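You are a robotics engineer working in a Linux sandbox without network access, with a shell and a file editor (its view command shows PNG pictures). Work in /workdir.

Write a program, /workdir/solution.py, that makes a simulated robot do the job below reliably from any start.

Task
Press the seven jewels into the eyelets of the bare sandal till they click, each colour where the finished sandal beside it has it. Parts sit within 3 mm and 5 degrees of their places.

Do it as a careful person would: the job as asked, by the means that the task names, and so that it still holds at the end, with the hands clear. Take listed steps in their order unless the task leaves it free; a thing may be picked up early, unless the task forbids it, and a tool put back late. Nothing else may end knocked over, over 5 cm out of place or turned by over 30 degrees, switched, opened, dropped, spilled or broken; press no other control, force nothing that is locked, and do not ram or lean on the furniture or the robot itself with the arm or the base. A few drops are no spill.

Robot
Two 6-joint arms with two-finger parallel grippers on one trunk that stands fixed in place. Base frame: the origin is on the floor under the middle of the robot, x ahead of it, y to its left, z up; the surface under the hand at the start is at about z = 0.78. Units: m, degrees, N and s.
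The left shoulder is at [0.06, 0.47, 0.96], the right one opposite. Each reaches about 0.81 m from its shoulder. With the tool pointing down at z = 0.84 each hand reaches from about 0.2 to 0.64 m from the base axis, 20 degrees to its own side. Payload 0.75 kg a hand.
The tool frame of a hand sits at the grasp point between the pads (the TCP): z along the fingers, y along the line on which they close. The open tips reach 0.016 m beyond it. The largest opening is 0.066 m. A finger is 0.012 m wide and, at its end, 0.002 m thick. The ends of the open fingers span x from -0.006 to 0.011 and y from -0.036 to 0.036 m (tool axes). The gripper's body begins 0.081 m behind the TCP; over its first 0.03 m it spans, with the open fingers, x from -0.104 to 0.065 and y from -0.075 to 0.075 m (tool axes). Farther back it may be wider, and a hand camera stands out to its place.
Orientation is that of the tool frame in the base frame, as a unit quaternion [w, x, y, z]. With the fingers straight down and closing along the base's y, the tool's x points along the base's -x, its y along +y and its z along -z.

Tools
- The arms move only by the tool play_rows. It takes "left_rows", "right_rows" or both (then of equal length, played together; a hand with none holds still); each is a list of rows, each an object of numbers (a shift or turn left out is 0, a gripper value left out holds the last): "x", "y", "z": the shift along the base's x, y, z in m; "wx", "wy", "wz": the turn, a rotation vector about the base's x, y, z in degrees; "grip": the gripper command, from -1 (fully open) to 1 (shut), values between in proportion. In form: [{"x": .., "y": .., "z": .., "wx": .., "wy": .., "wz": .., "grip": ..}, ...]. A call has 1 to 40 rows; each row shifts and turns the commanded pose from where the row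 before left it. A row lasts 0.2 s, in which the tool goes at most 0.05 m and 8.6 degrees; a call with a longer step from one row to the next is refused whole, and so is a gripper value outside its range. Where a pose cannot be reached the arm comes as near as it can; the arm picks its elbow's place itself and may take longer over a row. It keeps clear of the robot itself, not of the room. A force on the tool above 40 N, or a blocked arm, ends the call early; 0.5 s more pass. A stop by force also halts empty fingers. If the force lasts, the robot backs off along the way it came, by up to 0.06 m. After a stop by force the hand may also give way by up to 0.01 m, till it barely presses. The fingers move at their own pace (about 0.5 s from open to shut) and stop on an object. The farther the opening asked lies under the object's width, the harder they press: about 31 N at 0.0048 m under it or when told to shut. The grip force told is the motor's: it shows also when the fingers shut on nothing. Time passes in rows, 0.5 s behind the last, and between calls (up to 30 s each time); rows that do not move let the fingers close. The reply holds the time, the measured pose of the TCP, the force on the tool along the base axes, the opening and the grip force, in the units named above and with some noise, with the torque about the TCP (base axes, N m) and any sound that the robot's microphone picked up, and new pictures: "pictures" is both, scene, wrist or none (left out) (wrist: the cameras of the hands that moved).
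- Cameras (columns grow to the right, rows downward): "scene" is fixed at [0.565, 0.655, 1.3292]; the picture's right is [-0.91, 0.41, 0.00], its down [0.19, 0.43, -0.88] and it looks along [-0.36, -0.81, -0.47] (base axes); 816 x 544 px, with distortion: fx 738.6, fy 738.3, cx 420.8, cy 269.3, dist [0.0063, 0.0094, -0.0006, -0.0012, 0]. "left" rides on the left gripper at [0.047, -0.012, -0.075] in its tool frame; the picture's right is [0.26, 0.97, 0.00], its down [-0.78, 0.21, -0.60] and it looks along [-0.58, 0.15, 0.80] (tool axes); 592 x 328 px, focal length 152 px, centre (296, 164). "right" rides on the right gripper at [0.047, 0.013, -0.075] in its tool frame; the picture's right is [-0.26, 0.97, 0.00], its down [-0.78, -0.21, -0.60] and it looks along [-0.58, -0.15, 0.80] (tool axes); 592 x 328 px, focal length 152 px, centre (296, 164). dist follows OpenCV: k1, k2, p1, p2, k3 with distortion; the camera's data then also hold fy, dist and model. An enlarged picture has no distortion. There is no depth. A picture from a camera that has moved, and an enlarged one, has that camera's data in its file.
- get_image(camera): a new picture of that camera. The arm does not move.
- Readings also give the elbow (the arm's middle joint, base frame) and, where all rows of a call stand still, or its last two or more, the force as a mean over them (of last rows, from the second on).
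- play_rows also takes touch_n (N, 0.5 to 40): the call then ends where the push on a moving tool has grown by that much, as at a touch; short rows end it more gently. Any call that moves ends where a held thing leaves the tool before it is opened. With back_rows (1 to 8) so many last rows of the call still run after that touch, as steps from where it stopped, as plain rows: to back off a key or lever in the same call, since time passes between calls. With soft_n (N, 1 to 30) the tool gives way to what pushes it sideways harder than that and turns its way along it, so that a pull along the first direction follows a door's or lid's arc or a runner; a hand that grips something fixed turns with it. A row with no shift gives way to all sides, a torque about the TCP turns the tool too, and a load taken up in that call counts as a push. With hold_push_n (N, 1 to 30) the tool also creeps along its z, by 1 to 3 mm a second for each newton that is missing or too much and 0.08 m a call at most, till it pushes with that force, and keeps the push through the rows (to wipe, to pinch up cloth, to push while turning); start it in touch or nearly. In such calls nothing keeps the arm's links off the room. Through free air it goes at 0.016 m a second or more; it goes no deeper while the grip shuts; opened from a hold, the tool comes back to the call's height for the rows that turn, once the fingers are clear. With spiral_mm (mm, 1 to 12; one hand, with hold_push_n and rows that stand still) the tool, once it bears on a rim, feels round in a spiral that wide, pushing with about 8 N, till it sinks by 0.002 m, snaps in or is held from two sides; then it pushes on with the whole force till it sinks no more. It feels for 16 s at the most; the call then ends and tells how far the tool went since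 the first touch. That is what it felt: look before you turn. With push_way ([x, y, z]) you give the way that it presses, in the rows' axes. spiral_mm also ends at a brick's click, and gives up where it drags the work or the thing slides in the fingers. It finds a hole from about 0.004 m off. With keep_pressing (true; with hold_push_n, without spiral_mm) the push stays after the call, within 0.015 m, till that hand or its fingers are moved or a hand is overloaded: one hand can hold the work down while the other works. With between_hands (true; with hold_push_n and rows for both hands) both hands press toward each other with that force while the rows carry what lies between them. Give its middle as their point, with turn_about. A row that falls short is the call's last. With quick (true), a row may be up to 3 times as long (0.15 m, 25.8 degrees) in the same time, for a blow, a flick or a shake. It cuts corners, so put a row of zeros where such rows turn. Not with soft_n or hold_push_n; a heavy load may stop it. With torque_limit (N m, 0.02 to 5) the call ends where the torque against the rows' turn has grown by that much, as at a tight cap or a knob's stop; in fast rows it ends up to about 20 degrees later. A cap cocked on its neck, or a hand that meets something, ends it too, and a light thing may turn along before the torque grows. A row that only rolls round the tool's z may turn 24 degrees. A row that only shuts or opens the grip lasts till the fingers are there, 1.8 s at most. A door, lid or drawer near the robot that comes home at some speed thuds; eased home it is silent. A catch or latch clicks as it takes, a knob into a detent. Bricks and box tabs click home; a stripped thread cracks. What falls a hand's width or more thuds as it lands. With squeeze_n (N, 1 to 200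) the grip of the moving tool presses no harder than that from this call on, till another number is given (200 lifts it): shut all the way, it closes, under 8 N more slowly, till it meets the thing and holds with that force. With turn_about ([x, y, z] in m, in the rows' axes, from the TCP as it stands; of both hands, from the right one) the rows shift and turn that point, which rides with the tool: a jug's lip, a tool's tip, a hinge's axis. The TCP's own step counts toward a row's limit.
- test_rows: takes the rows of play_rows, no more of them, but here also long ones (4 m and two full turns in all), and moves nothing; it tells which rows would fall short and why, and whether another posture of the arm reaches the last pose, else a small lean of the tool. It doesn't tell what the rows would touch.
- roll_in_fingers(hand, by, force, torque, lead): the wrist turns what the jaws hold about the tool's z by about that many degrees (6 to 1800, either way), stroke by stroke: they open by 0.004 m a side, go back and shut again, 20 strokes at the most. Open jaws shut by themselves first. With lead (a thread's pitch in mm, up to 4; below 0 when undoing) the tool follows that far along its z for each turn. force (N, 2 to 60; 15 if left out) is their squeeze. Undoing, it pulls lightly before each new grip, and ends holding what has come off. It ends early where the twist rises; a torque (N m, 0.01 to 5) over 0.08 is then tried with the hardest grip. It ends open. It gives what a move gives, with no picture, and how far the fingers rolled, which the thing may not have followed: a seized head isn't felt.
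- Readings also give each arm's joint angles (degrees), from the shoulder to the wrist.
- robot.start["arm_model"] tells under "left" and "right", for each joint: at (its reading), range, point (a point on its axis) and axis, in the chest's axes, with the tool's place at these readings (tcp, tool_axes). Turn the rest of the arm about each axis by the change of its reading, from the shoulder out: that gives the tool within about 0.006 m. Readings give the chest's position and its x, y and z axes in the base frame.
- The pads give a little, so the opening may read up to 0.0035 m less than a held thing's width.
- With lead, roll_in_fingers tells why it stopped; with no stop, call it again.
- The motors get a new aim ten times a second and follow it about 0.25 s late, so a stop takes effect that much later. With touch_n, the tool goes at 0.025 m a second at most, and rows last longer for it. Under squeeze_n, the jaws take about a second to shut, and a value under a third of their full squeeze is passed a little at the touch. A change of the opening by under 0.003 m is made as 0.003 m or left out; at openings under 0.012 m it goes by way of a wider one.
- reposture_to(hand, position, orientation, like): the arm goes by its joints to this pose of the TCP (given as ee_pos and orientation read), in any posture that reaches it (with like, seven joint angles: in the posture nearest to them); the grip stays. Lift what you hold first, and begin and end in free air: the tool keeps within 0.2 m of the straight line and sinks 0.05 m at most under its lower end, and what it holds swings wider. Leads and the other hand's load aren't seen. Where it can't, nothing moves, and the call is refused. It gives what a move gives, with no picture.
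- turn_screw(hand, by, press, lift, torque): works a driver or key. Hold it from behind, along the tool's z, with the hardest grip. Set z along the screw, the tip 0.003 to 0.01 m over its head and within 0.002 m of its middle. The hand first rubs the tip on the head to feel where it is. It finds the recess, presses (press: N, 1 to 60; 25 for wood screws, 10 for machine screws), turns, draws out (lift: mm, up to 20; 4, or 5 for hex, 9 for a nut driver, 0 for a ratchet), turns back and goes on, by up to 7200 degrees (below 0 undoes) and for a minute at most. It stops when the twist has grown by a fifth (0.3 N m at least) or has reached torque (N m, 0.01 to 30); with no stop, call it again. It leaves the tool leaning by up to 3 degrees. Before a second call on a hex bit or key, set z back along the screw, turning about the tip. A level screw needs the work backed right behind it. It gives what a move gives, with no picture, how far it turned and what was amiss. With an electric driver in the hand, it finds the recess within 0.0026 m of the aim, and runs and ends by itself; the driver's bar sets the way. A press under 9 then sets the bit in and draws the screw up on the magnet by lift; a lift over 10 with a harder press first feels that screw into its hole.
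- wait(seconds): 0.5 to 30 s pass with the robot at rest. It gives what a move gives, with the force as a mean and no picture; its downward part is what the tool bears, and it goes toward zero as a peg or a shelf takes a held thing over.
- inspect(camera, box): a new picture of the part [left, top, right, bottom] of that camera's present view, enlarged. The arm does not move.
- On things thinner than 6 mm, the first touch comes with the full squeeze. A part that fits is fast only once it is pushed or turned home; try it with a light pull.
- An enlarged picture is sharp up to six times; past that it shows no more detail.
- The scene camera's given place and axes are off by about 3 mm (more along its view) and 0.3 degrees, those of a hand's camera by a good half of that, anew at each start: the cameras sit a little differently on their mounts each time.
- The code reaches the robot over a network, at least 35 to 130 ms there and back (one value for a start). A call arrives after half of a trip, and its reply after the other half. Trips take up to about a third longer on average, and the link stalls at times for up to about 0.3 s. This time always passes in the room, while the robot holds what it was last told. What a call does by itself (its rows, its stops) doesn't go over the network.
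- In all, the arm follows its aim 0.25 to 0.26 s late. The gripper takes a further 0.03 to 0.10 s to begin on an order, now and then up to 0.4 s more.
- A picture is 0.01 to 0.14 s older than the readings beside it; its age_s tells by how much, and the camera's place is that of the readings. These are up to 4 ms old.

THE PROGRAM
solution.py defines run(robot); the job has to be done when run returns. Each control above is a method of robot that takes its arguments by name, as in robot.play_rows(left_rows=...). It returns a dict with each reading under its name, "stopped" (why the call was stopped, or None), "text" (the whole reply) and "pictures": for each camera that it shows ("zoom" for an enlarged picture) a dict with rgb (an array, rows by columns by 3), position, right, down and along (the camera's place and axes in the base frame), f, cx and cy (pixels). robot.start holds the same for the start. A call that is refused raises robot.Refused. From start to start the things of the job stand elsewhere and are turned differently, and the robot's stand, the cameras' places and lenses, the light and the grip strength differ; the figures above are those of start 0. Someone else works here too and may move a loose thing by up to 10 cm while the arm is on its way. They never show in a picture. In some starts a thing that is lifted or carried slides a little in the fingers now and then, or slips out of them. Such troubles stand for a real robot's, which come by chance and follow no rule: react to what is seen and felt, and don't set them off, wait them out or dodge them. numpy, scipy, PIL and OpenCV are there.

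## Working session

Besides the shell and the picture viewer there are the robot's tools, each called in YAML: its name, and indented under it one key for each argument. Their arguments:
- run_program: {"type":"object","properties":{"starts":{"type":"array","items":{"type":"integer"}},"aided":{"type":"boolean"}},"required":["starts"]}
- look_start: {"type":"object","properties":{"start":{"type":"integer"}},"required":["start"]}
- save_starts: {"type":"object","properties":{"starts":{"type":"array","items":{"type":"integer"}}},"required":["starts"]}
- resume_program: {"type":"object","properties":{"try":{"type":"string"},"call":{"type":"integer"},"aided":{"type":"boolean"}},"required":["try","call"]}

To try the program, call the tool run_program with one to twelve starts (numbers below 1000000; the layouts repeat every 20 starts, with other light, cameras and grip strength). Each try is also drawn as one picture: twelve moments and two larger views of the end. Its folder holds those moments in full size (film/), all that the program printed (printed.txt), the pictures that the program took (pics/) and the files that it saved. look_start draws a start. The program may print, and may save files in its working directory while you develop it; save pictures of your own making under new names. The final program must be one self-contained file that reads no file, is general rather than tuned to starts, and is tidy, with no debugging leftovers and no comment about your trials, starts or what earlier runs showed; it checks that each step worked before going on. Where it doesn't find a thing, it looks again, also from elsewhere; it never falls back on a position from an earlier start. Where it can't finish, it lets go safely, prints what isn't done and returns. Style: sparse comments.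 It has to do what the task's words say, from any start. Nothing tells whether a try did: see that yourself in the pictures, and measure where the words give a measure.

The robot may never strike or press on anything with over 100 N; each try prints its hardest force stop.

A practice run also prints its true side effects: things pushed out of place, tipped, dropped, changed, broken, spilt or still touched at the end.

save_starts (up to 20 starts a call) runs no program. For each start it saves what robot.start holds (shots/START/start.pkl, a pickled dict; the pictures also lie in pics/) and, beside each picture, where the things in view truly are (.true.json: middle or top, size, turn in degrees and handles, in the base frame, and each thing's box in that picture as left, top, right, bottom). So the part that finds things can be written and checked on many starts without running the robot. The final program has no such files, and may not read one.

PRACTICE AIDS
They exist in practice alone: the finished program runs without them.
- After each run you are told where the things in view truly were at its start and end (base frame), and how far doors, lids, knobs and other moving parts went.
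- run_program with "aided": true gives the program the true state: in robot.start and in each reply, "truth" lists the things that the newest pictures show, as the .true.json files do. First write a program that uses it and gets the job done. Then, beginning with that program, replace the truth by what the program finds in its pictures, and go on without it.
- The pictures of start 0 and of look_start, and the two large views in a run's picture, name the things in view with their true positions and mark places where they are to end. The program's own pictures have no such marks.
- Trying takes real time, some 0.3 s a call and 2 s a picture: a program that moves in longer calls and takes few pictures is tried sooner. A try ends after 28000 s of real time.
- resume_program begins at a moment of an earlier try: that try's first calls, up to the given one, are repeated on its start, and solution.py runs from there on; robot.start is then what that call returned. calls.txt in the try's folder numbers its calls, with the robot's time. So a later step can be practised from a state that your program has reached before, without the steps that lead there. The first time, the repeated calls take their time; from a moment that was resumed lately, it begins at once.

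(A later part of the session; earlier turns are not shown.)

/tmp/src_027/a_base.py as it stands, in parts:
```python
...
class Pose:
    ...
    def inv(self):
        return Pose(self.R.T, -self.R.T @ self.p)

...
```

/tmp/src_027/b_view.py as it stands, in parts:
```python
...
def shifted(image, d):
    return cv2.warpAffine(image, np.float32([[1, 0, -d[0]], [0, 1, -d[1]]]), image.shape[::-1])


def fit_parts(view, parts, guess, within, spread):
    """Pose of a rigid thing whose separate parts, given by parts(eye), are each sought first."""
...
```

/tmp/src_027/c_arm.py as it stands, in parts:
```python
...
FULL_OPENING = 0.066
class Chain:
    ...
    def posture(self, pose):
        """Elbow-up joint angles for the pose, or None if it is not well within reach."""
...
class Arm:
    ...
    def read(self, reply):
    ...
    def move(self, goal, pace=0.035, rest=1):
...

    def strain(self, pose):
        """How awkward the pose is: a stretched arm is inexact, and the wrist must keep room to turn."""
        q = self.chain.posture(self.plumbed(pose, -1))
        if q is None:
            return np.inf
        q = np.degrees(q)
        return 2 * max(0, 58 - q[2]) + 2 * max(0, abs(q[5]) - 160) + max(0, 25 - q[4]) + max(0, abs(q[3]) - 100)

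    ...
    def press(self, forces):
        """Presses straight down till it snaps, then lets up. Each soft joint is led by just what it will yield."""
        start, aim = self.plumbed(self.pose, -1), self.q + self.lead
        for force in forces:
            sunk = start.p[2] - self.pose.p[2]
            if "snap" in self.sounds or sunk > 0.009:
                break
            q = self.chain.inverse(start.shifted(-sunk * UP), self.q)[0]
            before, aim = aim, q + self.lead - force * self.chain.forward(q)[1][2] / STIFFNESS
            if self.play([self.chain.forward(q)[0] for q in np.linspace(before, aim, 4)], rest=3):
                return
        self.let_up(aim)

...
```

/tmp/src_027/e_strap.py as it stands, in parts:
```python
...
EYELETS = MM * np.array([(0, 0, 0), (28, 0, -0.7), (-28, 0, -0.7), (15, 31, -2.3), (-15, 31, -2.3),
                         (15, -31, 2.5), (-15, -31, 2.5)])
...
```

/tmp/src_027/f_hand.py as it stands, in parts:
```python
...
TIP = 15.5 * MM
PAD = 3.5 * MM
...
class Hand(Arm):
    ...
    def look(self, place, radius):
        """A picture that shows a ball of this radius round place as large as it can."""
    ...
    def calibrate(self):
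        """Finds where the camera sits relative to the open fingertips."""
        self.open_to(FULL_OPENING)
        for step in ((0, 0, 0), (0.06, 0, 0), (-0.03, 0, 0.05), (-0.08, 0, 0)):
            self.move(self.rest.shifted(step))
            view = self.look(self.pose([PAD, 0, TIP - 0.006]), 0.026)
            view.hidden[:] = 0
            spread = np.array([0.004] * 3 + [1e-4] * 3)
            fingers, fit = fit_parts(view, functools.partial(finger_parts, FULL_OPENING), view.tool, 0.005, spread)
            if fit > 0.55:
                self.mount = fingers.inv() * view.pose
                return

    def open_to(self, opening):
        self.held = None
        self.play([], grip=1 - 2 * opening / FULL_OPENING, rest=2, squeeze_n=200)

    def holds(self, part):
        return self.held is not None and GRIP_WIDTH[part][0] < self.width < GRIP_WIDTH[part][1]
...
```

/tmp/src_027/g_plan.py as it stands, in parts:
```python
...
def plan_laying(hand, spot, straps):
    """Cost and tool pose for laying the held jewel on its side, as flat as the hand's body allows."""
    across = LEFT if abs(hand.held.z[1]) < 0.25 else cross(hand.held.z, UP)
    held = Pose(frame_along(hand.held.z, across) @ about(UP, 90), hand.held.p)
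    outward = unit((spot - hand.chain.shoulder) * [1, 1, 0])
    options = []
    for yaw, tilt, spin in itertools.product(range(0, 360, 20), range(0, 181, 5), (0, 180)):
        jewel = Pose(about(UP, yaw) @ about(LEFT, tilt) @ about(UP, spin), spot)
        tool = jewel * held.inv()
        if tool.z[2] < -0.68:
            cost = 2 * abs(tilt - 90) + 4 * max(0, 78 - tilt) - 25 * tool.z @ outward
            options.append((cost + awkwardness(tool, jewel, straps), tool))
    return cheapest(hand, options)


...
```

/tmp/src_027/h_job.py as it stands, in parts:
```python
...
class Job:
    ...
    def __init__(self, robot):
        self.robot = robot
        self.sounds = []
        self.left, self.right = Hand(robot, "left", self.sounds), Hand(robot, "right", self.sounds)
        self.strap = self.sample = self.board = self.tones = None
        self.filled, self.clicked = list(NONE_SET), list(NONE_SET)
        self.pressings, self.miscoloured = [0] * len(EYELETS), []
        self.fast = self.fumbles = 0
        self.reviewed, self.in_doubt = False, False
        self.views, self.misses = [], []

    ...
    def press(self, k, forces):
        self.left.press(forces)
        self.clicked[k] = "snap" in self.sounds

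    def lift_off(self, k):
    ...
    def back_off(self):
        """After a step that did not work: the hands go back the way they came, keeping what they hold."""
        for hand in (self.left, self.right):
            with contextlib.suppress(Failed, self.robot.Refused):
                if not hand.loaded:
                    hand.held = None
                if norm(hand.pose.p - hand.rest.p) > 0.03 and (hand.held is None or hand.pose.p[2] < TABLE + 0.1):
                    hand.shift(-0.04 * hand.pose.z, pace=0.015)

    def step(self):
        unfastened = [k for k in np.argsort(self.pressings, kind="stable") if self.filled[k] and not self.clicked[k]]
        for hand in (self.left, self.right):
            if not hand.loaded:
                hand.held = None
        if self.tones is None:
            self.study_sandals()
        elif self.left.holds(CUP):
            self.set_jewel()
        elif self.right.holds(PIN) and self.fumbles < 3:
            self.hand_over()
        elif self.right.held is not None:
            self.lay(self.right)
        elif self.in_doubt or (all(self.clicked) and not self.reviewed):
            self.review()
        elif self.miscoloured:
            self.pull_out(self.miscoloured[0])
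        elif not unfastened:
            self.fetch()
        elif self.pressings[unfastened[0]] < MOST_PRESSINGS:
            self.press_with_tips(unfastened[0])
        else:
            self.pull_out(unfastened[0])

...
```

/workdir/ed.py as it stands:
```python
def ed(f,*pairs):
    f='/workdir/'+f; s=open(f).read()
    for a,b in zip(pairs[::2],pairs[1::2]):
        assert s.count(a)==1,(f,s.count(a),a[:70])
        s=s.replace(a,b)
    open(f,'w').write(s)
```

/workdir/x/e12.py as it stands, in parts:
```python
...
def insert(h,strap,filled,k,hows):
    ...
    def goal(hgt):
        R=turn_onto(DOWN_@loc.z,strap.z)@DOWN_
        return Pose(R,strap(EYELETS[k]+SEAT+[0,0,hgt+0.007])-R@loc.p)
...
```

```bash
cd /workdir; python3 - <<'E'
from ed import ed
ed('src/c_arm.py',
'''    def strain(self, pose):''',
'''    def bend_to(self, goal):
        """Goes to the goal by the joints, as rows do not lead out of a stretched posture."""
        x, y, z, w = Rotation.from_matrix(goal.R).as_quat().tolist()
        like = np.insert(np.degrees(self.chain.posture(goal)), 2, 0).tolist()
        self.read(self.robot.reposture_to(hand=self.side, position=goal.p.tolist(), orientation=[w, x, y, z], like=like))
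        self.lead = np.zeros(6)

    def strain(self, pose):''',
'''sunk > 0.009''','''sunk > 0.004''',
'''"""Presses straight down till it snaps, then lets up. Each soft joint is led by just what it will yield."""''',
'''"""Presses straight down till it snaps or slides, then lets up. Each joint is led by what it will yield."""''')
ed('src/f_hand.py',
'''        self.open_to(FULL_OPENING)
        for step in ((0, 0, 0), (0.06, 0, 0), (-0.03, 0, 0.05), (-0.08, 0, 0)):
            self.move(self.rest.shifted(step))
            view = self.look(self.pose([PAD, 0, TIP - 0.006]), 0.026)
            view.hidden[:] = 0
            spread = np.array([0.004] * 3 + [1e-4] * 3)
            fingers, fit = fit_parts(view, functools.partial(finger_parts, FULL_OPENING), view.tool, 0.005, spread)
            if fit > 0.55:
                self.mount = fingers.inv() * view.pose
                return
''',
'''        self.open_to(FULL_OPENING)
        best = 0.4
        for step in ((0, 0, 0), (0.06, 0, 0), (-0.03, 0, 0.05), (-0.08, 0, 0)):
            with contextlib.suppress(Failed, self.robot.Refused):
                if self.q[2] < np.radians(30):
                    self.bend_to(self.rest)
                self.move(self.rest.shifted(step))
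            view = self.look(self.pose([PAD, 0, TIP - 0.006]), 0.026)
            view.hidden[:] = 0
            spread = np.array([0.004] * 3 + [1e-4] * 3)
            fingers, fit = fit_parts(view, functools.partial(finger_parts, FULL_OPENING), view.tool, 0.005, spread)
            if fit > best:
                best, self.mount = fit, fingers.inv() * view.pose
            if fit > 0.55:
                break
''')
ed('src/g_plan.py','4 * max(0, 78 - tilt)','4 * max(0, abs(tilt - 90) - 12)')
ed('src/h_job.py',
'''        for hand in (self.left, self.right):
            with contextlib.suppress(Failed):
                hand.calibrate()
''','''        for hand in (self.left, self.right):
            hand.calibrate()
''',
'''        unfastened = [k for k in np.argsort(self.pressings, kind="stable") if self.filled[k] and not self.clicked[k]]
''','''        unfastened = [k for k in range(len(EYELETS)) if self.filled[k] and not self.clicked[k]]
        unfastened.sort(key=lambda k: (self.pressings[k], k != self.latest))
''',
'''        self.fast = self.fumbles = 0
''','''        self.fast = self.fumbles = self.latest = 0
''',
'''        self.clicked[k] = "snap" in self.sounds
''','''        self.clicked[k], self.latest = "snap" in self.sounds, k
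''')
E
awk 'length>120{print FILENAME": "FNR}' src/*.py; cat ed.py; grep -n "def fit_parts" -A32 src/b_view.py
```

```text
src/c_arm.py: 168
def ed(f,*pairs):
    f='/workdir/'+f; s=open(f).read()
    for a,b in zip(pairs[::2],pairs[1::2]):
        assert s.count(a)==1,(f,s.count(a),a[:70])
        s=s.replace(a,b)
    open(f,'w').write(s)
171:def fit_parts(view, parts, guess, within, spread):
172-    """Pose of a rigid thing whose separate parts, given by parts(eye), are each sought first."""
173-    pieces = parts(guess.inv()(view.pose.p))
174-    centres = np.array([X.mean(0) for X, _, _ in pieces])
175-    pixel, reach = 0.5 * MM, int(within / 0.5e-3) + 8
176-    near, span = view.facing(guess(centres.mean(0)), pixel, 2 * (reach + 130)), 2 * reach + 1
177-    edges = edge_sectors(near.rgb, near.hidden > 0)
178-    maps = []
179-    for X, T, _ in pieces:
180-        uv = near.project(guess(X))
181-        sectors = sector_of(near.project(guess(X + 1e-4 * T)) - uv)
182-        corners = np.clip(uv, reach, near.size - reach - 1).astype(int) - reach
183-        maps.append(sum(edges[s][v:v + span, u:u + span] for (u, v), s in zip(corners, sectors)) / len(X))
184-    loose = [cv2.GaussianBlur(cv2.dilate(m, np.ones((5, 5))), (0, 0), 1) for m in maps]
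185-    spots = near.project(guess(centres))
186-    arms = spots - spots.mean(0)
187-    options = []
188-    for roll in np.unique(np.round(np.linspace(-2, 2, 9) * spread[5], 2)):
189-        for growth in np.linspace(-1.3, 1.3, 7) * within / view.depth(guess.p):
190-            moves = growth * arms + roll * arms[:, ::-1] * [-1, 1]
191-            _, score, _, at = cv2.minMaxLoc(sum(shifted(m, d) for m, d in zip(loose, moves)))
192-            options.append((score, at + moves))
193-    found, trust = [], []
194-    v, u = np.mgrid[:span, :span]
195-    for m, spot, at in zip(maps, spots, max(options, key=lambda option: option[0])[1]):
196-        _, score, _, peak = cv2.minMaxLoc(m * (np.hypot(u - at[0], v - at[1]) < 5))
197-        found.append(spot + peak - reach)
198-        trust.append(max(score - 0.27, 0.0) * 4)
199-
200-    def misfit(step):
201-        gaps = (near.project(guess.moved(step)(centres)) - found) * np.array(trust)[:, None]
202-        return np.r_[gaps.ravel(), step / spread]
203-
```

```bash
cd /workdir; python3 - <<'E'
from ed import ed
ed('src/c_arm.py',
'''        self.read(self.robot.reposture_to(hand=self.side, position=goal.p.tolist(), orientation=[w, x, y, z], like=like))
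''','''        reply = self.robot.reposture_to(hand=self.side, position=goal.p.tolist(), orientation=[w, x, y, z], like=like)
        self.read(reply)
''')
E
awk 'length>120{print FILENAME": "FNR}' src/*.py; python3 build.py x/dbg.py; python3 -c "import ast;ast.parse(open('solution.py').read())"
```

```text
(no output)
```

run_program:
  starts: [116,126,130,111,131,115,13,300,301,302,303,306]

```text
start 116: the program ran to its end; ended at 1268 s after 890 calls; force stops 0; side effects: js jewel3 is still touched; picture: runs/029_start116/film.png
truly, at the start (base frame, m): red jewel middle [0.373, -0.283, 0.788], turned 26.0 degrees; white jewel middle [0.365, -0.106, 0.802], turned 71.0 degrees; white jewel middle [0.444, -0.273, 0.788], turned 26.0 degrees; green jewel middle [0.329, -0.18, 0.8], turned 32.0 degrees; green jewel middle [0.487, -0.271, 0.788], turned 14.0 degrees; blue jewel middle [0.4, -0.143, 0.807], turned -90.0 degrees; blue jewel middle [0.44, -0.143, 0.807], turned -90.0 degrees; bare sandal middle [0.378, 0.07, 0.822], turned 90.0 degrees; sandal board middle [0.44, 0.0, 0.792], turned -90.0 degrees; finished sandal middle [0.502, 0.07, 0.829], turned 90.0 degrees; right bench drawer middle [0.456, -0.487, 0.662], slid to 0.0 (shut 0.0, open 0.33); middle bench drawer middle [0.456, 0.02, 0.662], slid to 0.0 (shut 0.0, open 0.33)
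truly, at the end (base frame, m): red jewel middle [0.374, 0.121, 0.853], turned -99.0 degrees; white jewel middle [0.346, 0.121, 0.853], turned -42.0 degrees; white jewel middle [0.402, 0.121, 0.853], turned -97.0 degrees; green jewel middle [0.325, 0.331, 0.981], turned -66.0 degrees; green jewel middle [0.389, 0.152, 0.851], turned -122.0 degrees; blue jewel middle [0.389, 0.09, 0.856], turned -8.0 degrees; blue jewel middle [0.359, 0.09, 0.856], turned -9.0 degrees; bare sandal middle [0.375, 0.073, 0.822], turned 91.0 degrees; finished sandal middle [0.502, 0.07, 0.829], turned 90.0 degrees; right bench drawer middle [0.456, -0.487, 0.662], slid to 0.0 (shut 0.0, open 0.33); sandal board middle [0.44, 0.0, 0.792], turned -90.0 degrees; school shoe middle [0.669, 0.385, 0.815], turned 4.0 degrees; school shoe middle [0.671, 0.275, 0.815], turned 4.0 degrees; left bench drawer middle [0.456, 0.527, 0.662], slid to 0.0 (shut 0.0, open 0.33); olive duster middle [0.656, 0.134, 0.793], its own corners [[0.718, 0.196, 0.781], [0.599, 0.175, 0.782], [0.599, 0.105, 0.782], [0.72, 0.099, 0.782]], 36% lying open
truly, parts that move: right bench drawer slides from 0 (shut) to 330 (open) mm: 0 at the start, 0 to 0 on the way, 0 at the end; middle bench drawer slides from 0 (shut) to 330 (open) mm: 0 at the start, 0 to 0 on the way, 0 at the end; left small cupboard door turns from 0 (shut) to 112 (open) degrees: 0 at the start, 0 to 0 on the way, 0 at the end; left bench drawer slides from 0 (shut) to 330 (open) mm: 0 at the start, 0 to 0 on the way, 0 at the end; right small cupboard door turns from 0 (shut) to 112 (open) degrees: 0 at the start, 0 to 0 on the way, 0 at the end
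A step did not work: something is in the fingers' way.
A step did not work: something is in the fingers' way.
A step did not work: the jewel lies otherwise than it seemed.
A step did not work: there is no way to lay the jewel down.
A step did not work: there is no way to lay the jewel down.
A step did not work: there is no way to lay the jewel down.
A step did not work: there is no way to lay the jewel down.
A step did not work: there is no way to lay the jewel down.
A step did not work: there is no way to lay the jewel down.
A step did not work: there is no way to lay the jewel down.
A step did not work: there is no way to lay the jewel down.
A step did not work: there is no way to lay the jewel down.
A step did not work: there is no way to lay the jewel down.
A step did not work: there is no way to lay the jewel down.
A step did not work: there is no way to lay the jewel down.
A step did not work: there is no way to lay the jewel down.
A step did not work: there is no way to lay the jewel down.
A step did not work: there is no way to lay the jewel down.
A step did not work: there is no way to lay the jewel down.
A step did not work: there is no way to lay the jewel down.
A step did not work: there is no way to lay the jewel down.
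Not done: no jewel of the right colour has clicked into these eyelets: toe left; there is no way to lay the jewel down.
fails 21 clicked 6 filled 6 cpu 134

start 126: the program ran to its end; ended at 1026 s after 689 calls; force stops 0; side effects: none; picture: runs/029_start126/film.png
truly, at the start (base frame, m): red jewel middle [0.4, -0.137, 0.807], turned -90.0 degrees; white jewel middle [0.325, -0.081, 0.8], turned 88.0 degrees; white jewel middle [0.453, -0.211, 0.788], turned 177.0 degrees; green jewel middle [0.389, -0.195, 0.79], turned -114.0 degrees; green jewel middle [0.518, -0.165, 0.802], turned 109.0 degrees; blue jewel middle [0.416, -0.043, 0.8], turned 1.0 degrees; blue jewel middle [0.45, -0.041, 0.8], turned 163.0 degrees; bare sandal middle [0.378, 0.12, 0.822], turned 90.0 degrees; sandal board middle [0.44, 0.05, 0.792], turned -90.0 degrees; finished sandal middle [0.502, 0.12, 0.829], turned 90.0 degrees; middle bench drawer middle [0.456, 0.07, 0.662], slid to 0.0 (shut 0.0, open 0.33)
truly, at the end (base frame, m): red jewel middle [0.378, 0.167, 0.853], turned 12.0 degrees; white jewel middle [0.406, 0.167, 0.853], turned -103.0 degrees; white jewel middle [0.35, 0.168, 0.853], turned 104.0 degrees; green jewel middle [0.394, 0.198, 0.851], turned -137.0 degrees; green jewel middle [0.364, 0.199, 0.851], turned 101.0 degrees; blue jewel middle [0.393, 0.136, 0.856], turned -79.0 degrees; blue jewel middle [0.363, 0.137, 0.856], turned -79.0 degrees; bare sandal middle [0.378, 0.119, 0.822], turned 90.0 degrees; finished sandal middle [0.502, 0.12, 0.829], turned 90.0 degrees; right bench drawer middle [0.456, -0.437, 0.662], slid to 0.0 (shut 0.0, open 0.33); sandal board middle [0.44, 0.05, 0.792], turned -90.0 degrees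; school shoe middle [0.671, 0.325, 0.815], turned 4.0 degrees; school shoe middle [0.669, 0.435, 0.815], turned 4.0 degrees; olive duster middle [0.656, 0.184, 0.793], its own corners [[0.718, 0.246, 0.781], [0.599, 0.225, 0.782], [0.599, 0.154, 0.782], [0.72, 0.148, 0.782]], 36% lying open; left bench drawer middle [0.456, 0.577, 0.662], slid to 0.0 (shut 0.0, open 0.33); middle bench drawer middle [0.456, 0.07, 0.662], slid to 0.0 (shut 0.0, open 0.33)
truly, parts that move: middle bench drawer slides from 0 (shut) to 330 (open) mm: 0 at the start, 0 to 0 on the way, 0 at the end; left bench drawer slides from 0 (shut) to 330 (open) mm: 0 at the start, 0 to 0 on the way, 0 at the end; right bench drawer slides from 0 (shut) to 330 (open) mm: 0 at the start, 0 to 0 on the way, 0 at the end; left small cupboard door turns from 0 (shut) to 112 (open) degrees: 0 at the start, 0 to 0 on the way, 0 at the end; right small cupboard door turns from 0 (shut) to 112 (open) degrees: 0 at the start, 0 to 0 on the way, 0 at the end
A step did not work: the jewel lies otherwise than it seemed.
A step did not work: the jewel is not where it was.
All seven jewels have clicked in and match the sample.
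fails 2 clicked 7 filled 7 cpu 90

start 130: the program ran to its end; ended at 1293 s after 799 calls; force stops 0; side effects: none; picture: runs/029_start130/film.png
truly, at the start (base frame, m): red jewel middle [0.418, -0.215, 0.788], turned 48.0 degrees; white jewel middle [0.366, -0.062, 0.802], turned 109.0 degrees; white jewel middle [0.457, -0.167, 0.8], turned 103.0 degrees; green jewel middle [0.36, -0.137, 0.807], turned -90.0 degrees; green jewel middle [0.579, -0.093, 0.79], turned -69.0 degrees; blue jewel middle [0.425, -0.063, 0.8], turned 92.0 degrees; blue jewel middle [0.461, -0.059, 0.8], turned 86.0 degrees; bare sandal middle [0.378, 0.12, 0.822], turned 90.0 degrees; sandal board middle [0.44, 0.05, 0.792], turned -90.0 degrees; finished sandal middle [0.502, 0.12, 0.829], turned 90.0 degrees; middle bench drawer middle [0.456, 0.07, 0.662], slid to 0.0 (shut 0.0, open 0.33); right bench drawer middle [0.456, -0.437, 0.662], slid to 0.0 (shut 0.0, open 0.33)
truly, at the end (base frame, m): red jewel middle [0.378, 0.169, 0.853], turned -100.0 degrees; white jewel middle [0.406, 0.17, 0.853], turned -78.0 degrees; white jewel middle [0.35, 0.169, 0.853], turned -68.0 degrees; green jewel middle [0.362, 0.2, 0.851], turned 164.0 degrees; green jewel middle [0.392, 0.201, 0.851], turned 24.0 degrees; blue jewel middle [0.363, 0.138, 0.856], turned -75.0 degrees; blue jewel middle [0.393, 0.139, 0.856], turned -74.0 degrees; bare sandal middle [0.379, 0.121, 0.822], turned 91.0 degrees; finished sandal middle [0.502, 0.12, 0.829], turned 90.0 degrees; right bench drawer middle [0.456, -0.437, 0.662], slid to 0.0 (shut 0.0, open 0.33); sandal board middle [0.44, 0.05, 0.792], turned -90.0 degrees; school shoe middle [0.671, 0.325, 0.815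], turned 4.0 degrees; school shoe middle [0.669, 0.435, 0.815], turned 4.0 degrees; olive duster middle [0.656, 0.184, 0.793], its own corners [[0.718, 0.246, 0.781], [0.599, 0.225, 0.782], [0.599, 0.154, 0.782], [0.72, 0.148, 0.782]], 36% lying open; left bench drawer middle [0.456, 0.577, 0.662], slid to 0.0 (shut 0.0, open 0.33); middle bench drawer middle [0.456, 0.07, 0.662], slid to 0.0 (shut 0.0, open 0.33)
truly, parts that move: middle bench drawer slides from 0 (shut) to 330 (open) mm: 0 at the start, 0 to 0 on the way, 0 at the end; right bench drawer slides from 0 (shut) to 330 (open) mm: 0 at the start, 0 to 0 on the way, 0 at the end; left bench drawer slides from 0 (shut) to 330 (open) mm: 0 at the start, 0 to 0 on the way, 0 at the end; left small cupboard door turns from 0 (shut) to 112 (open) degrees: 0 at the start, 0 to 0 on the way, 0 at the end; right small cupboard door turns from 0 (shut) to 112 (open) degrees: 0 at the start, 0 to 0 on the way, 0 at the end
A step did not work: the hand came down beside the eyelet.
A step did not work: the jewel lies otherwise than it seemed.
A step did not work: the jewel lies otherwise than it seemed.
A step did not work: something is in the fingers' way.
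A step did not work: something is in the fingers' way.
All seven jewels have clicked in and match the sample.
fails 5 clicked 7 filled 7 cpu 131

start 111: the program ran to its end; ended at 1124 s after 763 calls; force stops 0; side effects: none; picture: runs/029_start111/film.png
truly, at the start (base frame, m): red jewel middle [0.373, -0.121, 0.788], turned -42.0 degrees; white jewel middle [0.322, 0.013, 0.802], turned 168.0 degrees; white jewel middle [0.42, -0.18, 0.788], turned 91.0 degrees; green jewel middle [0.339, -0.102, 0.788], turned 143.0 degrees; green jewel middle [0.56, -0.096, 0.788], turned -47.0 degrees; blue jewel middle [0.4, 0.007, 0.807], turned -90.0 degrees; blue jewel middle [0.452, 0.039, 0.8], turned 142.0 degrees; bare sandal middle [0.378, 0.22, 0.822], turned 90.0 degrees; sandal board middle [0.44, 0.15, 0.792], turned -90.0 degrees; finished sandal middle [0.502, 0.22, 0.829], turned 90.0 degrees; middle bench drawer middle [0.456, 0.17, 0.662], slid to 0.0 (shut 0.0, open 0.33); olive duster middle [0.656, 0.284, 0.793], its own corners [[0.718, 0.346, 0.781], [0.599, 0.325, 0.782], [0.599, 0.255, 0.782], [0.72, 0.249, 0.782]], 36% lying open; school shoe middle [0.671, 0.425, 0.815], turned 4.0 degrees
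truly, at the end (base frame, m): red jewel middle [0.375, 0.268, 0.853], turned -99.0 degrees; white jewel middle [0.347, 0.268, 0.853], turned -74.0 degrees; white jewel middle [0.403, 0.268, 0.853], turned -170.0 degrees; green jewel middle [0.36, 0.299, 0.851], turned -98.0 degrees; green jewel middle [0.39, 0.299, 0.851], turned 165.0 degrees; blue jewel middle [0.39, 0.237, 0.856], turned 46.0 degrees; blue jewel middle [0.36, 0.237, 0.856], turned -77.0 degrees; bare sandal middle [0.376, 0.22, 0.822], turned 91.0 degrees; finished sandal middle [0.502, 0.22, 0.829], turned 90.0 degrees; sandal board middle [0.44, 0.15, 0.792], turned -90.0 degrees; right bench drawer middle [0.456, -0.337, 0.662], slid to 0.0 (shut 0.0, open 0.33); olive duster middle [0.656, 0.284, 0.793], its own corners [[0.718, 0.346, 0.781], [0.599, 0.325, 0.782], [0.599, 0.255, 0.782], [0.72, 0.249, 0.782]], 36% lying open; middle bench drawer middle [0.456, 0.17, 0.662], slid to 0.0 (shut 0.0, open 0.33); school shoe middle [0.671, 0.425, 0.815], turned 4.0 degrees; school shoe middle [0.669, 0.535, 0.815], turned 4.0 degrees
truly, parts that move: middle bench drawer slides from 0 (shut) to 330 (open) mm: 0 at the start, 0 to 0 on the way, 0 at the end; right bench drawer slides from 0 (shut) to 330 (open) mm: 0 at the start, 0 to 0 on the way, 0 at the end; left small cupboard door turns from 0 (shut) to 112 (open) degrees: 0 at the start, 0 to 0 on the way, 0 at the end; right small cupboard door turns from 0 (shut) to 112 (open) degrees: 0 at the start, 0 to 0 on the way, 0 at the end
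A step did not work: the jewel is not where it was.
All seven jewels have clicked in and match the sample.
fails 1 clicked 7 filled 7 cpu 90

start 131: the program ran to its end; ended at 1370 s after 949 calls; force stops 0; side effects: none; picture: runs/029_start131/film.png
truly, at the start (base frame, m): red jewel middle [0.373, -0.121, 0.788], turned -42.0 degrees; white jewel middle [0.322, 0.013, 0.802], turned 168.0 degrees; white jewel middle [0.42, -0.181, 0.788], turned 91.0 degrees; green jewel middle [0.339, -0.102, 0.788], turned 143.0 degrees; green jewel middle [0.56, -0.097, 0.788], turned -47.0 degrees; blue jewel middle [0.4, 0.007, 0.807], turned -90.0 degrees; blue jewel middle [0.452, 0.039, 0.8], turned 142.0 degrees; bare sandal middle [0.378, 0.22, 0.822], turned 90.0 degrees; sandal board middle [0.44, 0.15, 0.792], turned -90.0 degrees; finished sandal middle [0.502, 0.22, 0.829], turned 90.0 degrees; middle bench drawer middle [0.456, 0.17, 0.662], slid to 0.0 (shut 0.0, open 0.33); olive duster middle [0.656, 0.284, 0.793], its own corners [[0.718, 0.346, 0.781], [0.599, 0.325, 0.782], [0.599, 0.254, 0.782], [0.72, 0.248, 0.782]], 36% lying open
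truly, at the end (base frame, m): red jewel middle [0.376, 0.27, 0.853], turned -102.0 degrees; white jewel middle [0.348, 0.271, 0.853], turned -65.0 degrees; white jewel middle [0.404, 0.27, 0.853], turned -170.0 degrees; green jewel middle [0.361, 0.302, 0.851], turned -86.0 degrees; green jewel middle [0.391, 0.301, 0.851], turned 135.0 degrees; blue jewel middle [0.36, 0.24, 0.856], turned -46.0 degrees; blue jewel middle [0.39, 0.239, 0.856], turned -81.0 degrees; bare sandal middle [0.375, 0.222, 0.822], turned 89.0 degrees; finished sandal middle [0.502, 0.22, 0.829], turned 90.0 degrees; sandal board middle [0.44, 0.15, 0.792], turned -90.0 degrees; right bench drawer middle [0.456, -0.337, 0.662], slid to 0.0 (shut 0.0, open 0.33); olive duster middle [0.656, 0.284, 0.793], its own corners [[0.718, 0.346, 0.781], [0.599, 0.325, 0.782], [0.599, 0.254, 0.782], [0.72, 0.248, 0.782]], 36% lying open; middle bench drawer middle [0.456, 0.17, 0.662], slid to 0.0 (shut 0.0, open 0.33); school shoe middle [0.671, 0.425, 0.815], turned 4.0 degrees; school shoe middle [0.669, 0.535, 0.815], turned 4.0 degrees
truly, parts that move: middle bench drawer slides from 0 (shut) to 330 (open) mm: 0 at the start, 0 to 0 on the way, 0 at the end; left small cupboard door turns from 0 (shut) to 112 (open) degrees: 0 at the start, 0 to 0 on the way, 0 at the end; right bench drawer slides from 0 (shut) to 330 (open) mm: 0 at the start, 0 to 0 on the way, 0 at the end; left bench drawer slides from 0 (shut) to 330 (open) mm: 0 at the start, 0 to 0 on the way, 0 at the end; right small cupboard door turns from 0 (shut) to 112 (open) degrees: 0 at the start, 0 to 0 on the way, 0 at the end
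A step did not work: something is in the fingers' way.
A step did not work: something is in the fingers' way.
A step did not work: the hand came down beside the eyelet.
All seven jewels have clicked in and match the sample.
fails 3 clicked 7 filled 7 cpu 110

start 115: the program ran to its end; ended at 1163 s after 815 calls; force stops 0; side effects: none; picture: runs/029_start115/film.png
truly, at the start (base frame, m): red jewel middle [0.276, -0.203, 0.8], turned 51.0 degrees; white jewel middle [0.34, -0.086, 0.8], turned 33.0 degrees; white jewel middle [0.39, -0.187, 0.807], turned -90.0 degrees; green jewel middle [0.336, -0.226, 0.8], turned 110.0 degrees; green jewel middle [0.394, -0.243, 0.788], turned -177.0 degrees; blue jewel middle [0.281, -0.112, 0.8], turned 101.0 degrees; blue jewel middle [0.38, -0.106, 0.802], turned 101.0 degrees; bare sandal middle [0.328, 0.07, 0.822], turned 90.0 degrees; sandal board middle [0.39, 0.0, 0.792], turned -90.0 degrees; finished sandal middle [0.452, 0.07, 0.829], turned 90.0 degrees; olive duster middle [0.606, 0.134, 0.793], its own corners [[0.668, 0.196, 0.781], [0.549, 0.175, 0.782], [0.549, 0.104, 0.782], [0.67, 0.098, 0.782]], 36% lying open; right small cupboard door middle [0.774, -0.419, 1.002], turned to 0.0 degrees (shut 0.0, open 112.0); school shoe middle [0.621, 0.275, 0.815], turned 4.0 degrees; tie of the olive duster middle [0.705, 0.13, 0.782]; left small cupboard door middle [0.774, -0.141, 1.002], turned to 0.0 degrees (shut 0.0, open 112.0)
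truly, at the end (base frame, m): red jewel middle [0.326, 0.119, 0.853], turned -102.0 degrees; white jewel middle [0.298, 0.119, 0.853], turned -80.0 degrees; white jewel middle [0.354, 0.119, 0.853], turned 42.0 degrees; green jewel middle [0.341, 0.15, 0.851], turned -134.0 degrees; green jewel middle [0.311, 0.15, 0.851], turned -100.0 degrees; blue jewel middle [0.341, 0.088, 0.856], turned -104.0 degrees; blue jewel middle [0.311, 0.088, 0.856], turned 72.0 degrees; bare sandal middle [0.326, 0.071, 0.822], turned 90.0 degrees; finished sandal middle [0.452, 0.07, 0.829], turned 90.0 degrees; school shoe middle [0.619, 0.385, 0.815], turned 4.0 degrees; school shoe middle [0.621, 0.275, 0.815], turned 4.0 degrees; sandal board middle [0.39, 0.0, 0.792], turned -90.0 degrees; olive duster middle [0.606, 0.134, 0.793], its own corners [[0.668, 0.196, 0.781], [0.549, 0.175, 0.782], [0.549, 0.104, 0.782], [0.67, 0.098, 0.782]], 36% lying open; flat sandal middle [0.624, 0.537, 0.807], turned -12.0 degrees
truly, parts that move: right small cupboard door turns from 0 (shut) to 112 (open) degrees: 0 at the start, 0 to 0 on the way, 0 at the end; left small cupboard door turns from 0 (shut) to 112 (open) degrees: 0 at the start, 0 to 0 on the way, 0 at the end; middle bench drawer slides from 0 (shut) to 330 (open) mm: 0 at the start, 0 to 0 on the way, 0 at the end; right bench drawer slides from 0 (shut) to 330 (open) mm: 0 at the start, 0 to 0 on the way, 0 at the end
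A step did not work: the fingers did not close on the jewel.
A step did not work: the jewel is not where it was.
All seven jewels have clicked in and match the sample.
fails 2 clicked 7 filled 7 cpu 100

start 13: the program ran to its end; ended at 931 s after 649 calls; force stops 0; side effects: none; picture: runs/029_start13/film.png
truly, at the start (base frame, m): red jewel middle [0.329, -0.269, 0.788], turned -95.0 degrees; white jewel middle [0.322, -0.108, 0.8], turned -9.0 degrees; white jewel middle [0.383, -0.242, 0.788], turned -173.0 degrees; green jewel middle [0.318, -0.247, 0.788], turned -85.0 degrees; green jewel middle [0.503, -0.172, 0.8], turned 153.0 degrees; blue jewel middle [0.377, -0.107, 0.802], turned 81.0 degrees; blue jewel middle [0.39, -0.187, 0.807], turned -169.0 degrees; bare sandal middle [0.328, 0.07, 0.822], turned 90.0 degrees; sandal board middle [0.39, 0.0, 0.792], turned -90.0 degrees; finished sandal middle [0.452, 0.07, 0.829], turned 90.0 degrees; middle bench drawer middle [0.406, 0.02, 0.662], slid to 0.0 (shut 0.0, open 0.33); olive duster middle [0.606, 0.134, 0.793], its own corners [[0.668, 0.196, 0.781], [0.549, 0.175, 0.782], [0.549, 0.105, 0.782], [0.67, 0.099, 0.782]], 36% lying open; right small cupboard door middle [0.774, -0.419, 1.002], turned to 0.0 degrees (shut 0.0, open 112.0)
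truly, at the end (base frame, m): red jewel middle [0.328, 0.118, 0.853], turned -71.0 degrees; white jewel middle [0.356, 0.118, 0.853], turned -103.0 degrees; white jewel middle [0.3, 0.117, 0.853], turned 140.0 degrees; green jewel middle [0.313, 0.148, 0.851], turned -36.0 degrees; green jewel middle [0.343, 0.149, 0.851], turned -97.0 degrees; blue jewel middle [0.314, 0.086, 0.856], turned -85.0 degrees; blue jewel middle [0.344, 0.087, 0.856], turned -96.0 degrees; bare sandal middle [0.329, 0.07, 0.822], turned 90.0 degrees; finished sandal middle [0.452, 0.07, 0.829], turned 90.0 degrees; school shoe middle [0.621, 0.275, 0.815], turned 4.0 degrees; school shoe middle [0.619, 0.385, 0.815], turned 4.0 degrees; sandal board middle [0.39, 0.0, 0.792], turned -90.0 degrees; olive duster middle [0.606, 0.134, 0.793], its own corners [[0.668, 0.196, 0.781], [0.549, 0.175, 0.782], [0.549, 0.105, 0.782], [0.67, 0.099, 0.782]], 36% lying open; left bench drawer middle [0.406, 0.527, 0.662], slid to 0.0 (shut 0.0, open 0.33); flat sandal middle [0.624, 0.537, 0.807], turned -12.0 degrees
truly, parts that move: middle bench drawer slides from 0 (shut) to 330 (open) mm: 0 at the start, 0 to 0 on the way, 0 at the end; right small cupboard door turns from 0 (shut) to 112 (open) degrees: 0 at the start, 0 to 0 on the way, 0 at the end; left bench drawer slides from 0 (shut) to 330 (open) mm: 0 at the start, 0 to 0 on the way, 0 at the end; left small cupboard door turns from 0 (shut) to 112 (open) degrees: 0 at the start, 0 to 0 on the way, 0 at the end
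All seven jewels have clicked in and match the sample.
fails 0 clicked 7 filled 7 cpu 73

start 300: the program ran to its end; ended at 1065 s after 697 calls; force stops 0; side effects: none; picture: runs/029_start300/film.png
truly, at the start (base frame, m): red jewel middle [0.352, -0.156, 0.788], turned -116.0 degrees; white jewel middle [0.409, -0.002, 0.8], turned 77.0 degrees; white jewel middle [0.447, -0.125, 0.8], turned 158.0 degrees; green jewel middle [0.399, -0.143, 0.788], turned -50.0 degrees; green jewel middle [0.525, -0.057, 0.8], turned 44.0 degrees; blue jewel middle [0.303, -0.055, 0.787], turned -9.0 degrees; blue jewel middle [0.44, -0.043, 0.807], turned -90.0 degrees; bare sandal middle [0.378, 0.17, 0.822], turned 90.0 degrees; sandal board middle [0.44, 0.1, 0.792], turned -90.0 degrees; finished sandal middle [0.502, 0.17, 0.829], turned 90.0 degrees; right bench drawer middle [0.456, -0.387, 0.662], slid to 0.0 (shut 0.0, open 0.33); middle bench drawer middle [0.456, 0.12, 0.662], slid to 0.0 (shut 0.0, open 0.33)
truly, at the end (base frame, m): red jewel middle [0.378, 0.218, 0.853], turned -99.0 degrees; white jewel middle [0.35, 0.218, 0.853], turned -104.0 degrees; white jewel middle [0.406, 0.218, 0.853], turned -130.0 degrees; green jewel middle [0.393, 0.249, 0.851], turned -100.0 degrees; green jewel middle [0.363, 0.249, 0.851], turned -156.0 degrees; blue jewel middle [0.393, 0.187, 0.856], turned 85.0 degrees; blue jewel middle [0.363, 0.187, 0.856], turned 13.0 degrees; bare sandal middle [0.378, 0.17, 0.822], turned 90.0 degrees; finished sandal middle [0.502, 0.17, 0.829], turned 90.0 degrees; sandal board middle [0.44, 0.1, 0.792], turned -90.0 degrees; right bench drawer middle [0.456, -0.387, 0.662], slid to 0.0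 (shut 0.0, open 0.33); olive duster middle [0.656, 0.234, 0.793], its own corners [[0.718, 0.296, 0.781], [0.599, 0.275, 0.782], [0.599, 0.204, 0.782], [0.72, 0.198, 0.782]], 36% lying open; school shoe middle [0.671, 0.375, 0.815], turned 4.0 degrees; middle bench drawer middle [0.456, 0.12, 0.662], slid to 0.0 (shut 0.0, open 0.33); school shoe middle [0.669, 0.485, 0.815], turned 4.0 degrees
truly, parts that move: right bench drawer slides from 0 (shut) to 330 (open) mm: 0 at the start, 0 to 0 on the way, 0 at the end; middle bench drawer slides from 0 (shut) to 330 (open) mm: 0 at the start, 0 to 0 on the way, 0 at the end; left small cupboard door turns from 0 (shut) to 112 (open) degrees: 0 at the start, 0 to 0 on the way, 0 at the end; right small cupboard door turns from 0 (shut) to 112 (open) degrees: 0 at the start, 0 to 0 on the way, 0 at the end; left bench drawer slides from 0 (shut) to 330 (open) mm: 0 at the start, 0 to 0 on the way, 0 at the end
A step did not work: the hand came down beside the eyelet.
All seven jewels have clicked in and match the sample.
fails 1 clicked 7 filled 7 cpu 87

start 301: the program ran to its end; ended at 1116 s after 769 calls; force stops 0; side effects: none; picture: runs/029_start301/film.png
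truly, at the start (base frame, m): red jewel middle [0.35, -0.187, 0.807], turned -90.0 degrees; white jewel middle [0.374, -0.085, 0.8], turned -126.0 degrees; white jewel middle [0.39, -0.187, 0.807], turned -90.0 degrees; green jewel middle [0.31, -0.187, 0.807], turned -90.0 degrees; green jewel middle [0.456, -0.088, 0.8], turned -71.0 degrees; blue jewel middle [0.28, -0.085, 0.8], turned 173.0 degrees; blue jewel middle [0.39, -0.143, 0.807], turned -90.0 degrees; bare sandal middle [0.328, 0.07, 0.822], turned 90.0 degrees; sandal board middle [0.39, 0.0, 0.792], turned -90.0 degrees; finished sandal middle [0.452, 0.07, 0.829], turned 90.0 degrees; middle bench drawer middle [0.406, 0.02, 0.662], slid to 0.0 (shut 0.0, open 0.33); olive duster middle [0.606, 0.134, 0.793], its own corners [[0.668, 0.196, 0.781], [0.549, 0.175, 0.782], [0.549, 0.104, 0.782], [0.67, 0.098, 0.782]], 36% lying open
truly, at the end (base frame, m): red jewel middle [0.327, 0.118, 0.853], turned 19.0 degrees; white jewel middle [0.299, 0.117, 0.853], turned -145.0 degrees; white jewel middle [0.355, 0.118, 0.853], turned 9.0 degrees; green jewel middle [0.312, 0.148, 0.851], turned 29.0 degrees; green jewel middle [0.342, 0.149, 0.851], turned -138.0 degrees; blue jewel middle [0.313, 0.086, 0.856], turned -78.0 degrees; blue jewel middle [0.343, 0.087, 0.856], turned -176.0 degrees; bare sandal middle [0.328, 0.07, 0.822], turned 91.0 degrees; finished sandal middle [0.452, 0.07, 0.829], turned 90.0 degrees; school shoe middle [0.619, 0.385, 0.815], turned 4.0 degrees; school shoe middle [0.621, 0.275, 0.815], turned 4.0 degrees; sandal board middle [0.39, 0.0, 0.792], turned -90.0 degrees; left bench drawer middle [0.406, 0.527, 0.662], slid to 0.0 (shut 0.0, open 0.33); olive duster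 middle [0.606, 0.134, 0.793], its own corners [[0.668, 0.196, 0.781], [0.549, 0.175, 0.782], [0.549, 0.104, 0.782], [0.67, 0.098, 0.782]], 36% lying open; flat sandal middle [0.624, 0.537, 0.807], turned -12.0 degrees
truly, parts that move: middle bench drawer slides from 0 (shut) to 330 (open) mm: 0 at the start, 0 to 0 on the way, 0 at the end; left bench drawer slides from 0 (shut) to 330 (open) mm: 0 at the start, 0 to 0 on the way, 0 at the end; right bench drawer slides from 0 (shut) to 330 (open) mm: 0 at the start, 0 to 0 on the way, 0 at the end; left small cupboard door turns from 0 (shut) to 112 (open) degrees: 0 at the start, 0 to 0 on the way, 0 at the end; right small cupboard door turns from 0 (shut) to 112 (open) degrees: 0 at the start, 0 to 0 on the way, 0 at the end
A step did not work: the jewel is not where it was.
All seven jewels have clicked in and match the sample.
fails 1 clicked 7 filled 7 cpu 83

start 302: the program ran to its end; ended at 1250 s after 801 calls; force stops 0; side effects: none; picture: runs/029_start302/film.png
truly, at the start (base frame, m): red jewel middle [0.45, -0.087, 0.807], turned -90.0 degrees; white jewel middle [0.376, -0.042, 0.8], turned -60.0 degrees; white jewel middle [0.538, -0.188, 0.788], turned -31.0 degrees; green jewel middle [0.434, -0.158, 0.788], turned 87.0 degrees; green jewel middle [0.587, -0.082, 0.8], turned 138.0 degrees; blue jewel middle [0.437, 0.013, 0.8], turned 141.0 degrees; blue jewel middle [0.535, 0.0, 0.8], turned 50.0 degrees; bare sandal middle [0.428, 0.17, 0.822], turned 90.0 degrees; sandal board middle [0.49, 0.1, 0.792], turned -90.0 degrees; finished sandal middle [0.552, 0.17, 0.829], turned 90.0 degrees; middle bench drawer middle [0.506, 0.12, 0.662], slid to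 0.0 (shut 0.0, open 0.33)
truly, at the end (base frame, m): red jewel middle [0.428, 0.218, 0.853], turned 12.0 degrees; white jewel middle [0.456, 0.218, 0.853], turned -45.0 degrees; white jewel middle [0.4, 0.218, 0.853], turned 73.0 degrees; green jewel middle [0.413, 0.249, 0.851], turned -106.0 degrees; green jewel middle [0.443, 0.249, 0.851], turned 47.0 degrees; blue jewel middle [0.413, 0.187, 0.856], turned -19.0 degrees; blue jewel middle [0.443, 0.187, 0.856], turned -98.0 degrees; bare sandal middle [0.427, 0.17, 0.822], turned 90.0 degrees; finished sandal middle [0.552, 0.17, 0.829], turned 90.0 degrees; sandal board middle [0.49, 0.1, 0.792], turned -90.0 degrees; right bench drawer middle [0.506, -0.387, 0.662], slid to 0.0 (shut 0.0, open 0.33); middle bench drawer middle [0.506, 0.12, 0.662], slid to 0.0 (shut 0.0, open 0.33); olive duster middle [0.706, 0.234, 0.793], its own corners [[0.768, 0.296, 0.781], [0.649, 0.275, 0.782], [0.649, 0.204, 0.782], [0.77, 0.198, 0.782]], 36% lying open; school shoe middle [0.721, 0.375, 0.815], turned 4.0 degrees
truly, parts that move: middle bench drawer slides from 0 (shut) to 330 (open) mm: 0 at the start, 0 to 0 on the way, 0 at the end; right bench drawer slides from 0 (shut) to 330 (open) mm: 0 at the start, 0 to 0 on the way, 0 at the end; left small cupboard door turns from 0 (shut) to 112 (open) degrees: 0 at the start, 0 to 0 on the way, 0 at the end; right small cupboard door turns from 0 (shut) to 112 (open) degrees: 0 at the start, 0 to 0 on the way, 0 at the end
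A step did not work: the jewel is not where it was.
A step did not work: something is in the fingers' way.
A step did not work: the fingers did not close on the jewel.
A step did not work: something is in the fingers' way.
All seven jewels have clicked in and match the sample.
fails 4 clicked 7 filled 7 cpu 160

start 303: the program ran to its end; ended at 1607 s after 973 calls; force stops 0; side effects: none; picture: runs/029_start303/film.png
truly, at the start (base frame, m): red jewel middle [0.306, -0.288, 0.788], turned -114.0 degrees; white jewel middle [0.29, -0.14, 0.8], turned -38.0 degrees; white jewel middle [0.414, -0.356, 0.788], turned -92.0 degrees; green jewel middle [0.31, -0.237, 0.807], turned -90.0 degrees; green jewel middle [0.385, -0.318, 0.788], turned 101.0 degrees; blue jewel middle [0.357, -0.154, 0.8], turned -71.0 degrees; blue jewel middle [0.39, -0.193, 0.807], turned -90.0 degrees; flat sandal middle [0.624, 0.487, 0.807], turned -12.0 degrees; school shoe middle [0.619, 0.335, 0.815], turned 4.0 degrees; flat sandal middle [0.656, 0.613, 0.807], turned -12.0 degrees; school shoe middle [0.621, 0.225, 0.815], turned 4.0 degrees
truly, at the end (base frame, m): white jewel middle [0.356, 0.068, 0.853], turned -137.0 degrees; white jewel middle [0.3, 0.068, 0.853], turned 74.0 degrees; green jewel middle [0.344, 0.099, 0.851], turned 118.0 degrees; green jewel middle [0.314, 0.099, 0.851], turned -100.0 degrees; blue jewel middle [0.343, 0.037, 0.856], turned -94.0 degrees; blue jewel middle [0.313, 0.037, 0.856], turned -11.0 degrees; bare sandal middle [0.328, 0.02, 0.822], turned 90.0 degrees; sandal board middle [0.39, -0.05, 0.792], turned -90.0 degrees; school shoe middle [0.619, 0.335, 0.815], turned 4.0 degrees; finished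 sandal middle [0.452, 0.02, 0.829], turned 90.0 degrees; school shoe middle [0.621, 0.225, 0.815], turned 4.0 degrees; flat sandal middle [0.624, 0.487, 0.807], turned -12.0 degrees; olive duster middle [0.606, 0.084, 0.793], its own corners [[0.668, 0.146, 0.781], [0.549, 0.125, 0.782], [0.549, 0.055, 0.782], [0.67, 0.049, 0.782]], 36% lying open
truly, parts that move: right bench drawer slides from 0 (shut) to 330 (open) mm: 0 at the start, 0 to 0 on the way, 0 at the end; left small cupboard door turns from 0 (shut) to 112 (open) degrees: 0 at the start, 0 to 0 on the way, -0 at the end; right small cupboard door turns from 0 (shut) to 112 (open) degrees: 0 at the start, 0 to 0 on the way, 0 at the end; middle bench drawer slides from 0 (shut) to 330 (open) mm: 0 at the start, 0 to 0 on the way, 0 at the end; brown shoe box lid turns from 0 (shut) to 150 (open) degrees: -0 at the start, -0 to -0 on the way, -0 at the end
A step did not work: the right arm was stopped (stopped in row 14 (right hand): the held thing left the tool; the commanded pose is now the measured one).
A step did not work: the jewel is not where it was.
A step did not work: that is no loose jewel.
A step did not work: that is no loose jewel.
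A step did not work: the jewel is not where it was.
A step did not work: the jewel is not where it was.
A step did not work: the jewel is not where it was.
A step did not work: that is no loose jewel.
A step did not work: the jewel is not where it was.
A step did not work: the jewel is not where it was.
A step did not work: the jewel is not where it was.
A step did not work: the jewel is not where it was.
A step did not work: the jewel is not where it was.
A step did not work: no more jewels are to be found.
A step did not work: that is no loose jewel.
A step did not work: the jewel is not where it was.
Not done: no jewel of the right colour has clicked into these eyelets: centre; the jewel is not where it was.
fails 16 clicked 6 filled 6 cpu 369

start 306: the program ran to its end; ended at 1035 s after 676 calls; force stops 0; side effects: none; picture: runs/029_start306/film.png
truly, at the start (base frame, m): red jewel middle [0.4, -0.137, 0.807], turned -90.0 degrees; white jewel middle [0.325, -0.081, 0.8], turned 88.0 degrees; white jewel middle [0.453, -0.211, 0.788], turned 177.0 degrees; green jewel middle [0.389, -0.195, 0.79], turned -114.0 degrees; green jewel middle [0.518, -0.165, 0.802], turned 109.0 degrees; blue jewel middle [0.416, -0.043, 0.8], turned 1.0 degrees; blue jewel middle [0.45, -0.041, 0.8], turned 163.0 degrees; bare sandal middle [0.378, 0.12, 0.822], turned 90.0 degrees; sandal board middle [0.44, 0.05, 0.792], turned -90.0 degrees; finished sandal middle [0.502, 0.12, 0.829], turned 90.0 degrees; middle bench drawer middle [0.456, 0.07, 0.662], slid to 0.0 (shut 0.0, open 0.33); olive duster middle [0.656, 0.184, 0.793], its own corners [[0.718, 0.246, 0.781], [0.599, 0.225, 0.782], [0.599, 0.154, 0.782], [0.72, 0.148, 0.782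]], 36% lying open
truly, at the end (base frame, m): red jewel middle [0.378, 0.171, 0.853], turned -12.0 degrees; white jewel middle [0.406, 0.172, 0.853], turned -130.0 degrees; white jewel middle [0.35, 0.171, 0.853], turned 104.0 degrees; green jewel middle [0.362, 0.202, 0.851], turned -13.0 degrees; green jewel middle [0.392, 0.203, 0.851], turned 49.0 degrees; blue jewel middle [0.393, 0.141, 0.856], turned -76.0 degrees; blue jewel middle [0.363, 0.14, 0.856], turned -39.0 degrees; bare sandal middle [0.378, 0.123, 0.822], turned 91.0 degrees; finished sandal middle [0.502, 0.12, 0.829], turned 90.0 degrees; right bench drawer middle [0.456, -0.437, 0.662], slid to 0.0 (shut 0.0, open 0.33); sandal board middle [0.44, 0.05, 0.792], turned -90.0 degrees; school shoe middle [0.671, 0.325, 0.815], turned 4.0 degrees; school shoe middle [0.669, 0.435, 0.815], turned 4.0 degrees; olive duster middle [0.656, 0.184, 0.793], its own corners [[0.718, 0.246, 0.781], [0.599, 0.225, 0.782], [0.599, 0.154, 0.782], [0.72, 0.148, 0.782]], 36% lying open; left bench drawer middle [0.456, 0.577, 0.662], slid to 0.0 (shut 0.0, open 0.33); middle bench drawer middle [0.456, 0.07, 0.662], slid to 0.0 (shut 0.0, open 0.33)
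truly, parts that move: middle bench drawer slides from 0 (shut) to 330 (open) mm: 0 at the start, 0 to 0 on the way, 0 at the end; left bench drawer slides from 0 (shut) to 330 (open) mm: 0 at the start, 0 to 0 on the way, 0 at the end; right bench drawer slides from 0 (shut) to 330 (open) mm: 0 at the start, 0 to 0 on the way, 0 at the end; left small cupboard door turns from 0 (shut) to 112 (open) degrees: 0 at the start, 0 to 0 on the way, 0 at the end; right small cupboard door turns from 0 (shut) to 112 (open) degrees: 0 at the start, 0 to 0 on the way, 0 at the end
A step did not work: the jewel is not where it was.
A step did not work: the hand came down beside the eyelet.
All seven jewels have clicked in and match the sample.
fails 2 clicked 7 filled 7 cpu 83
```

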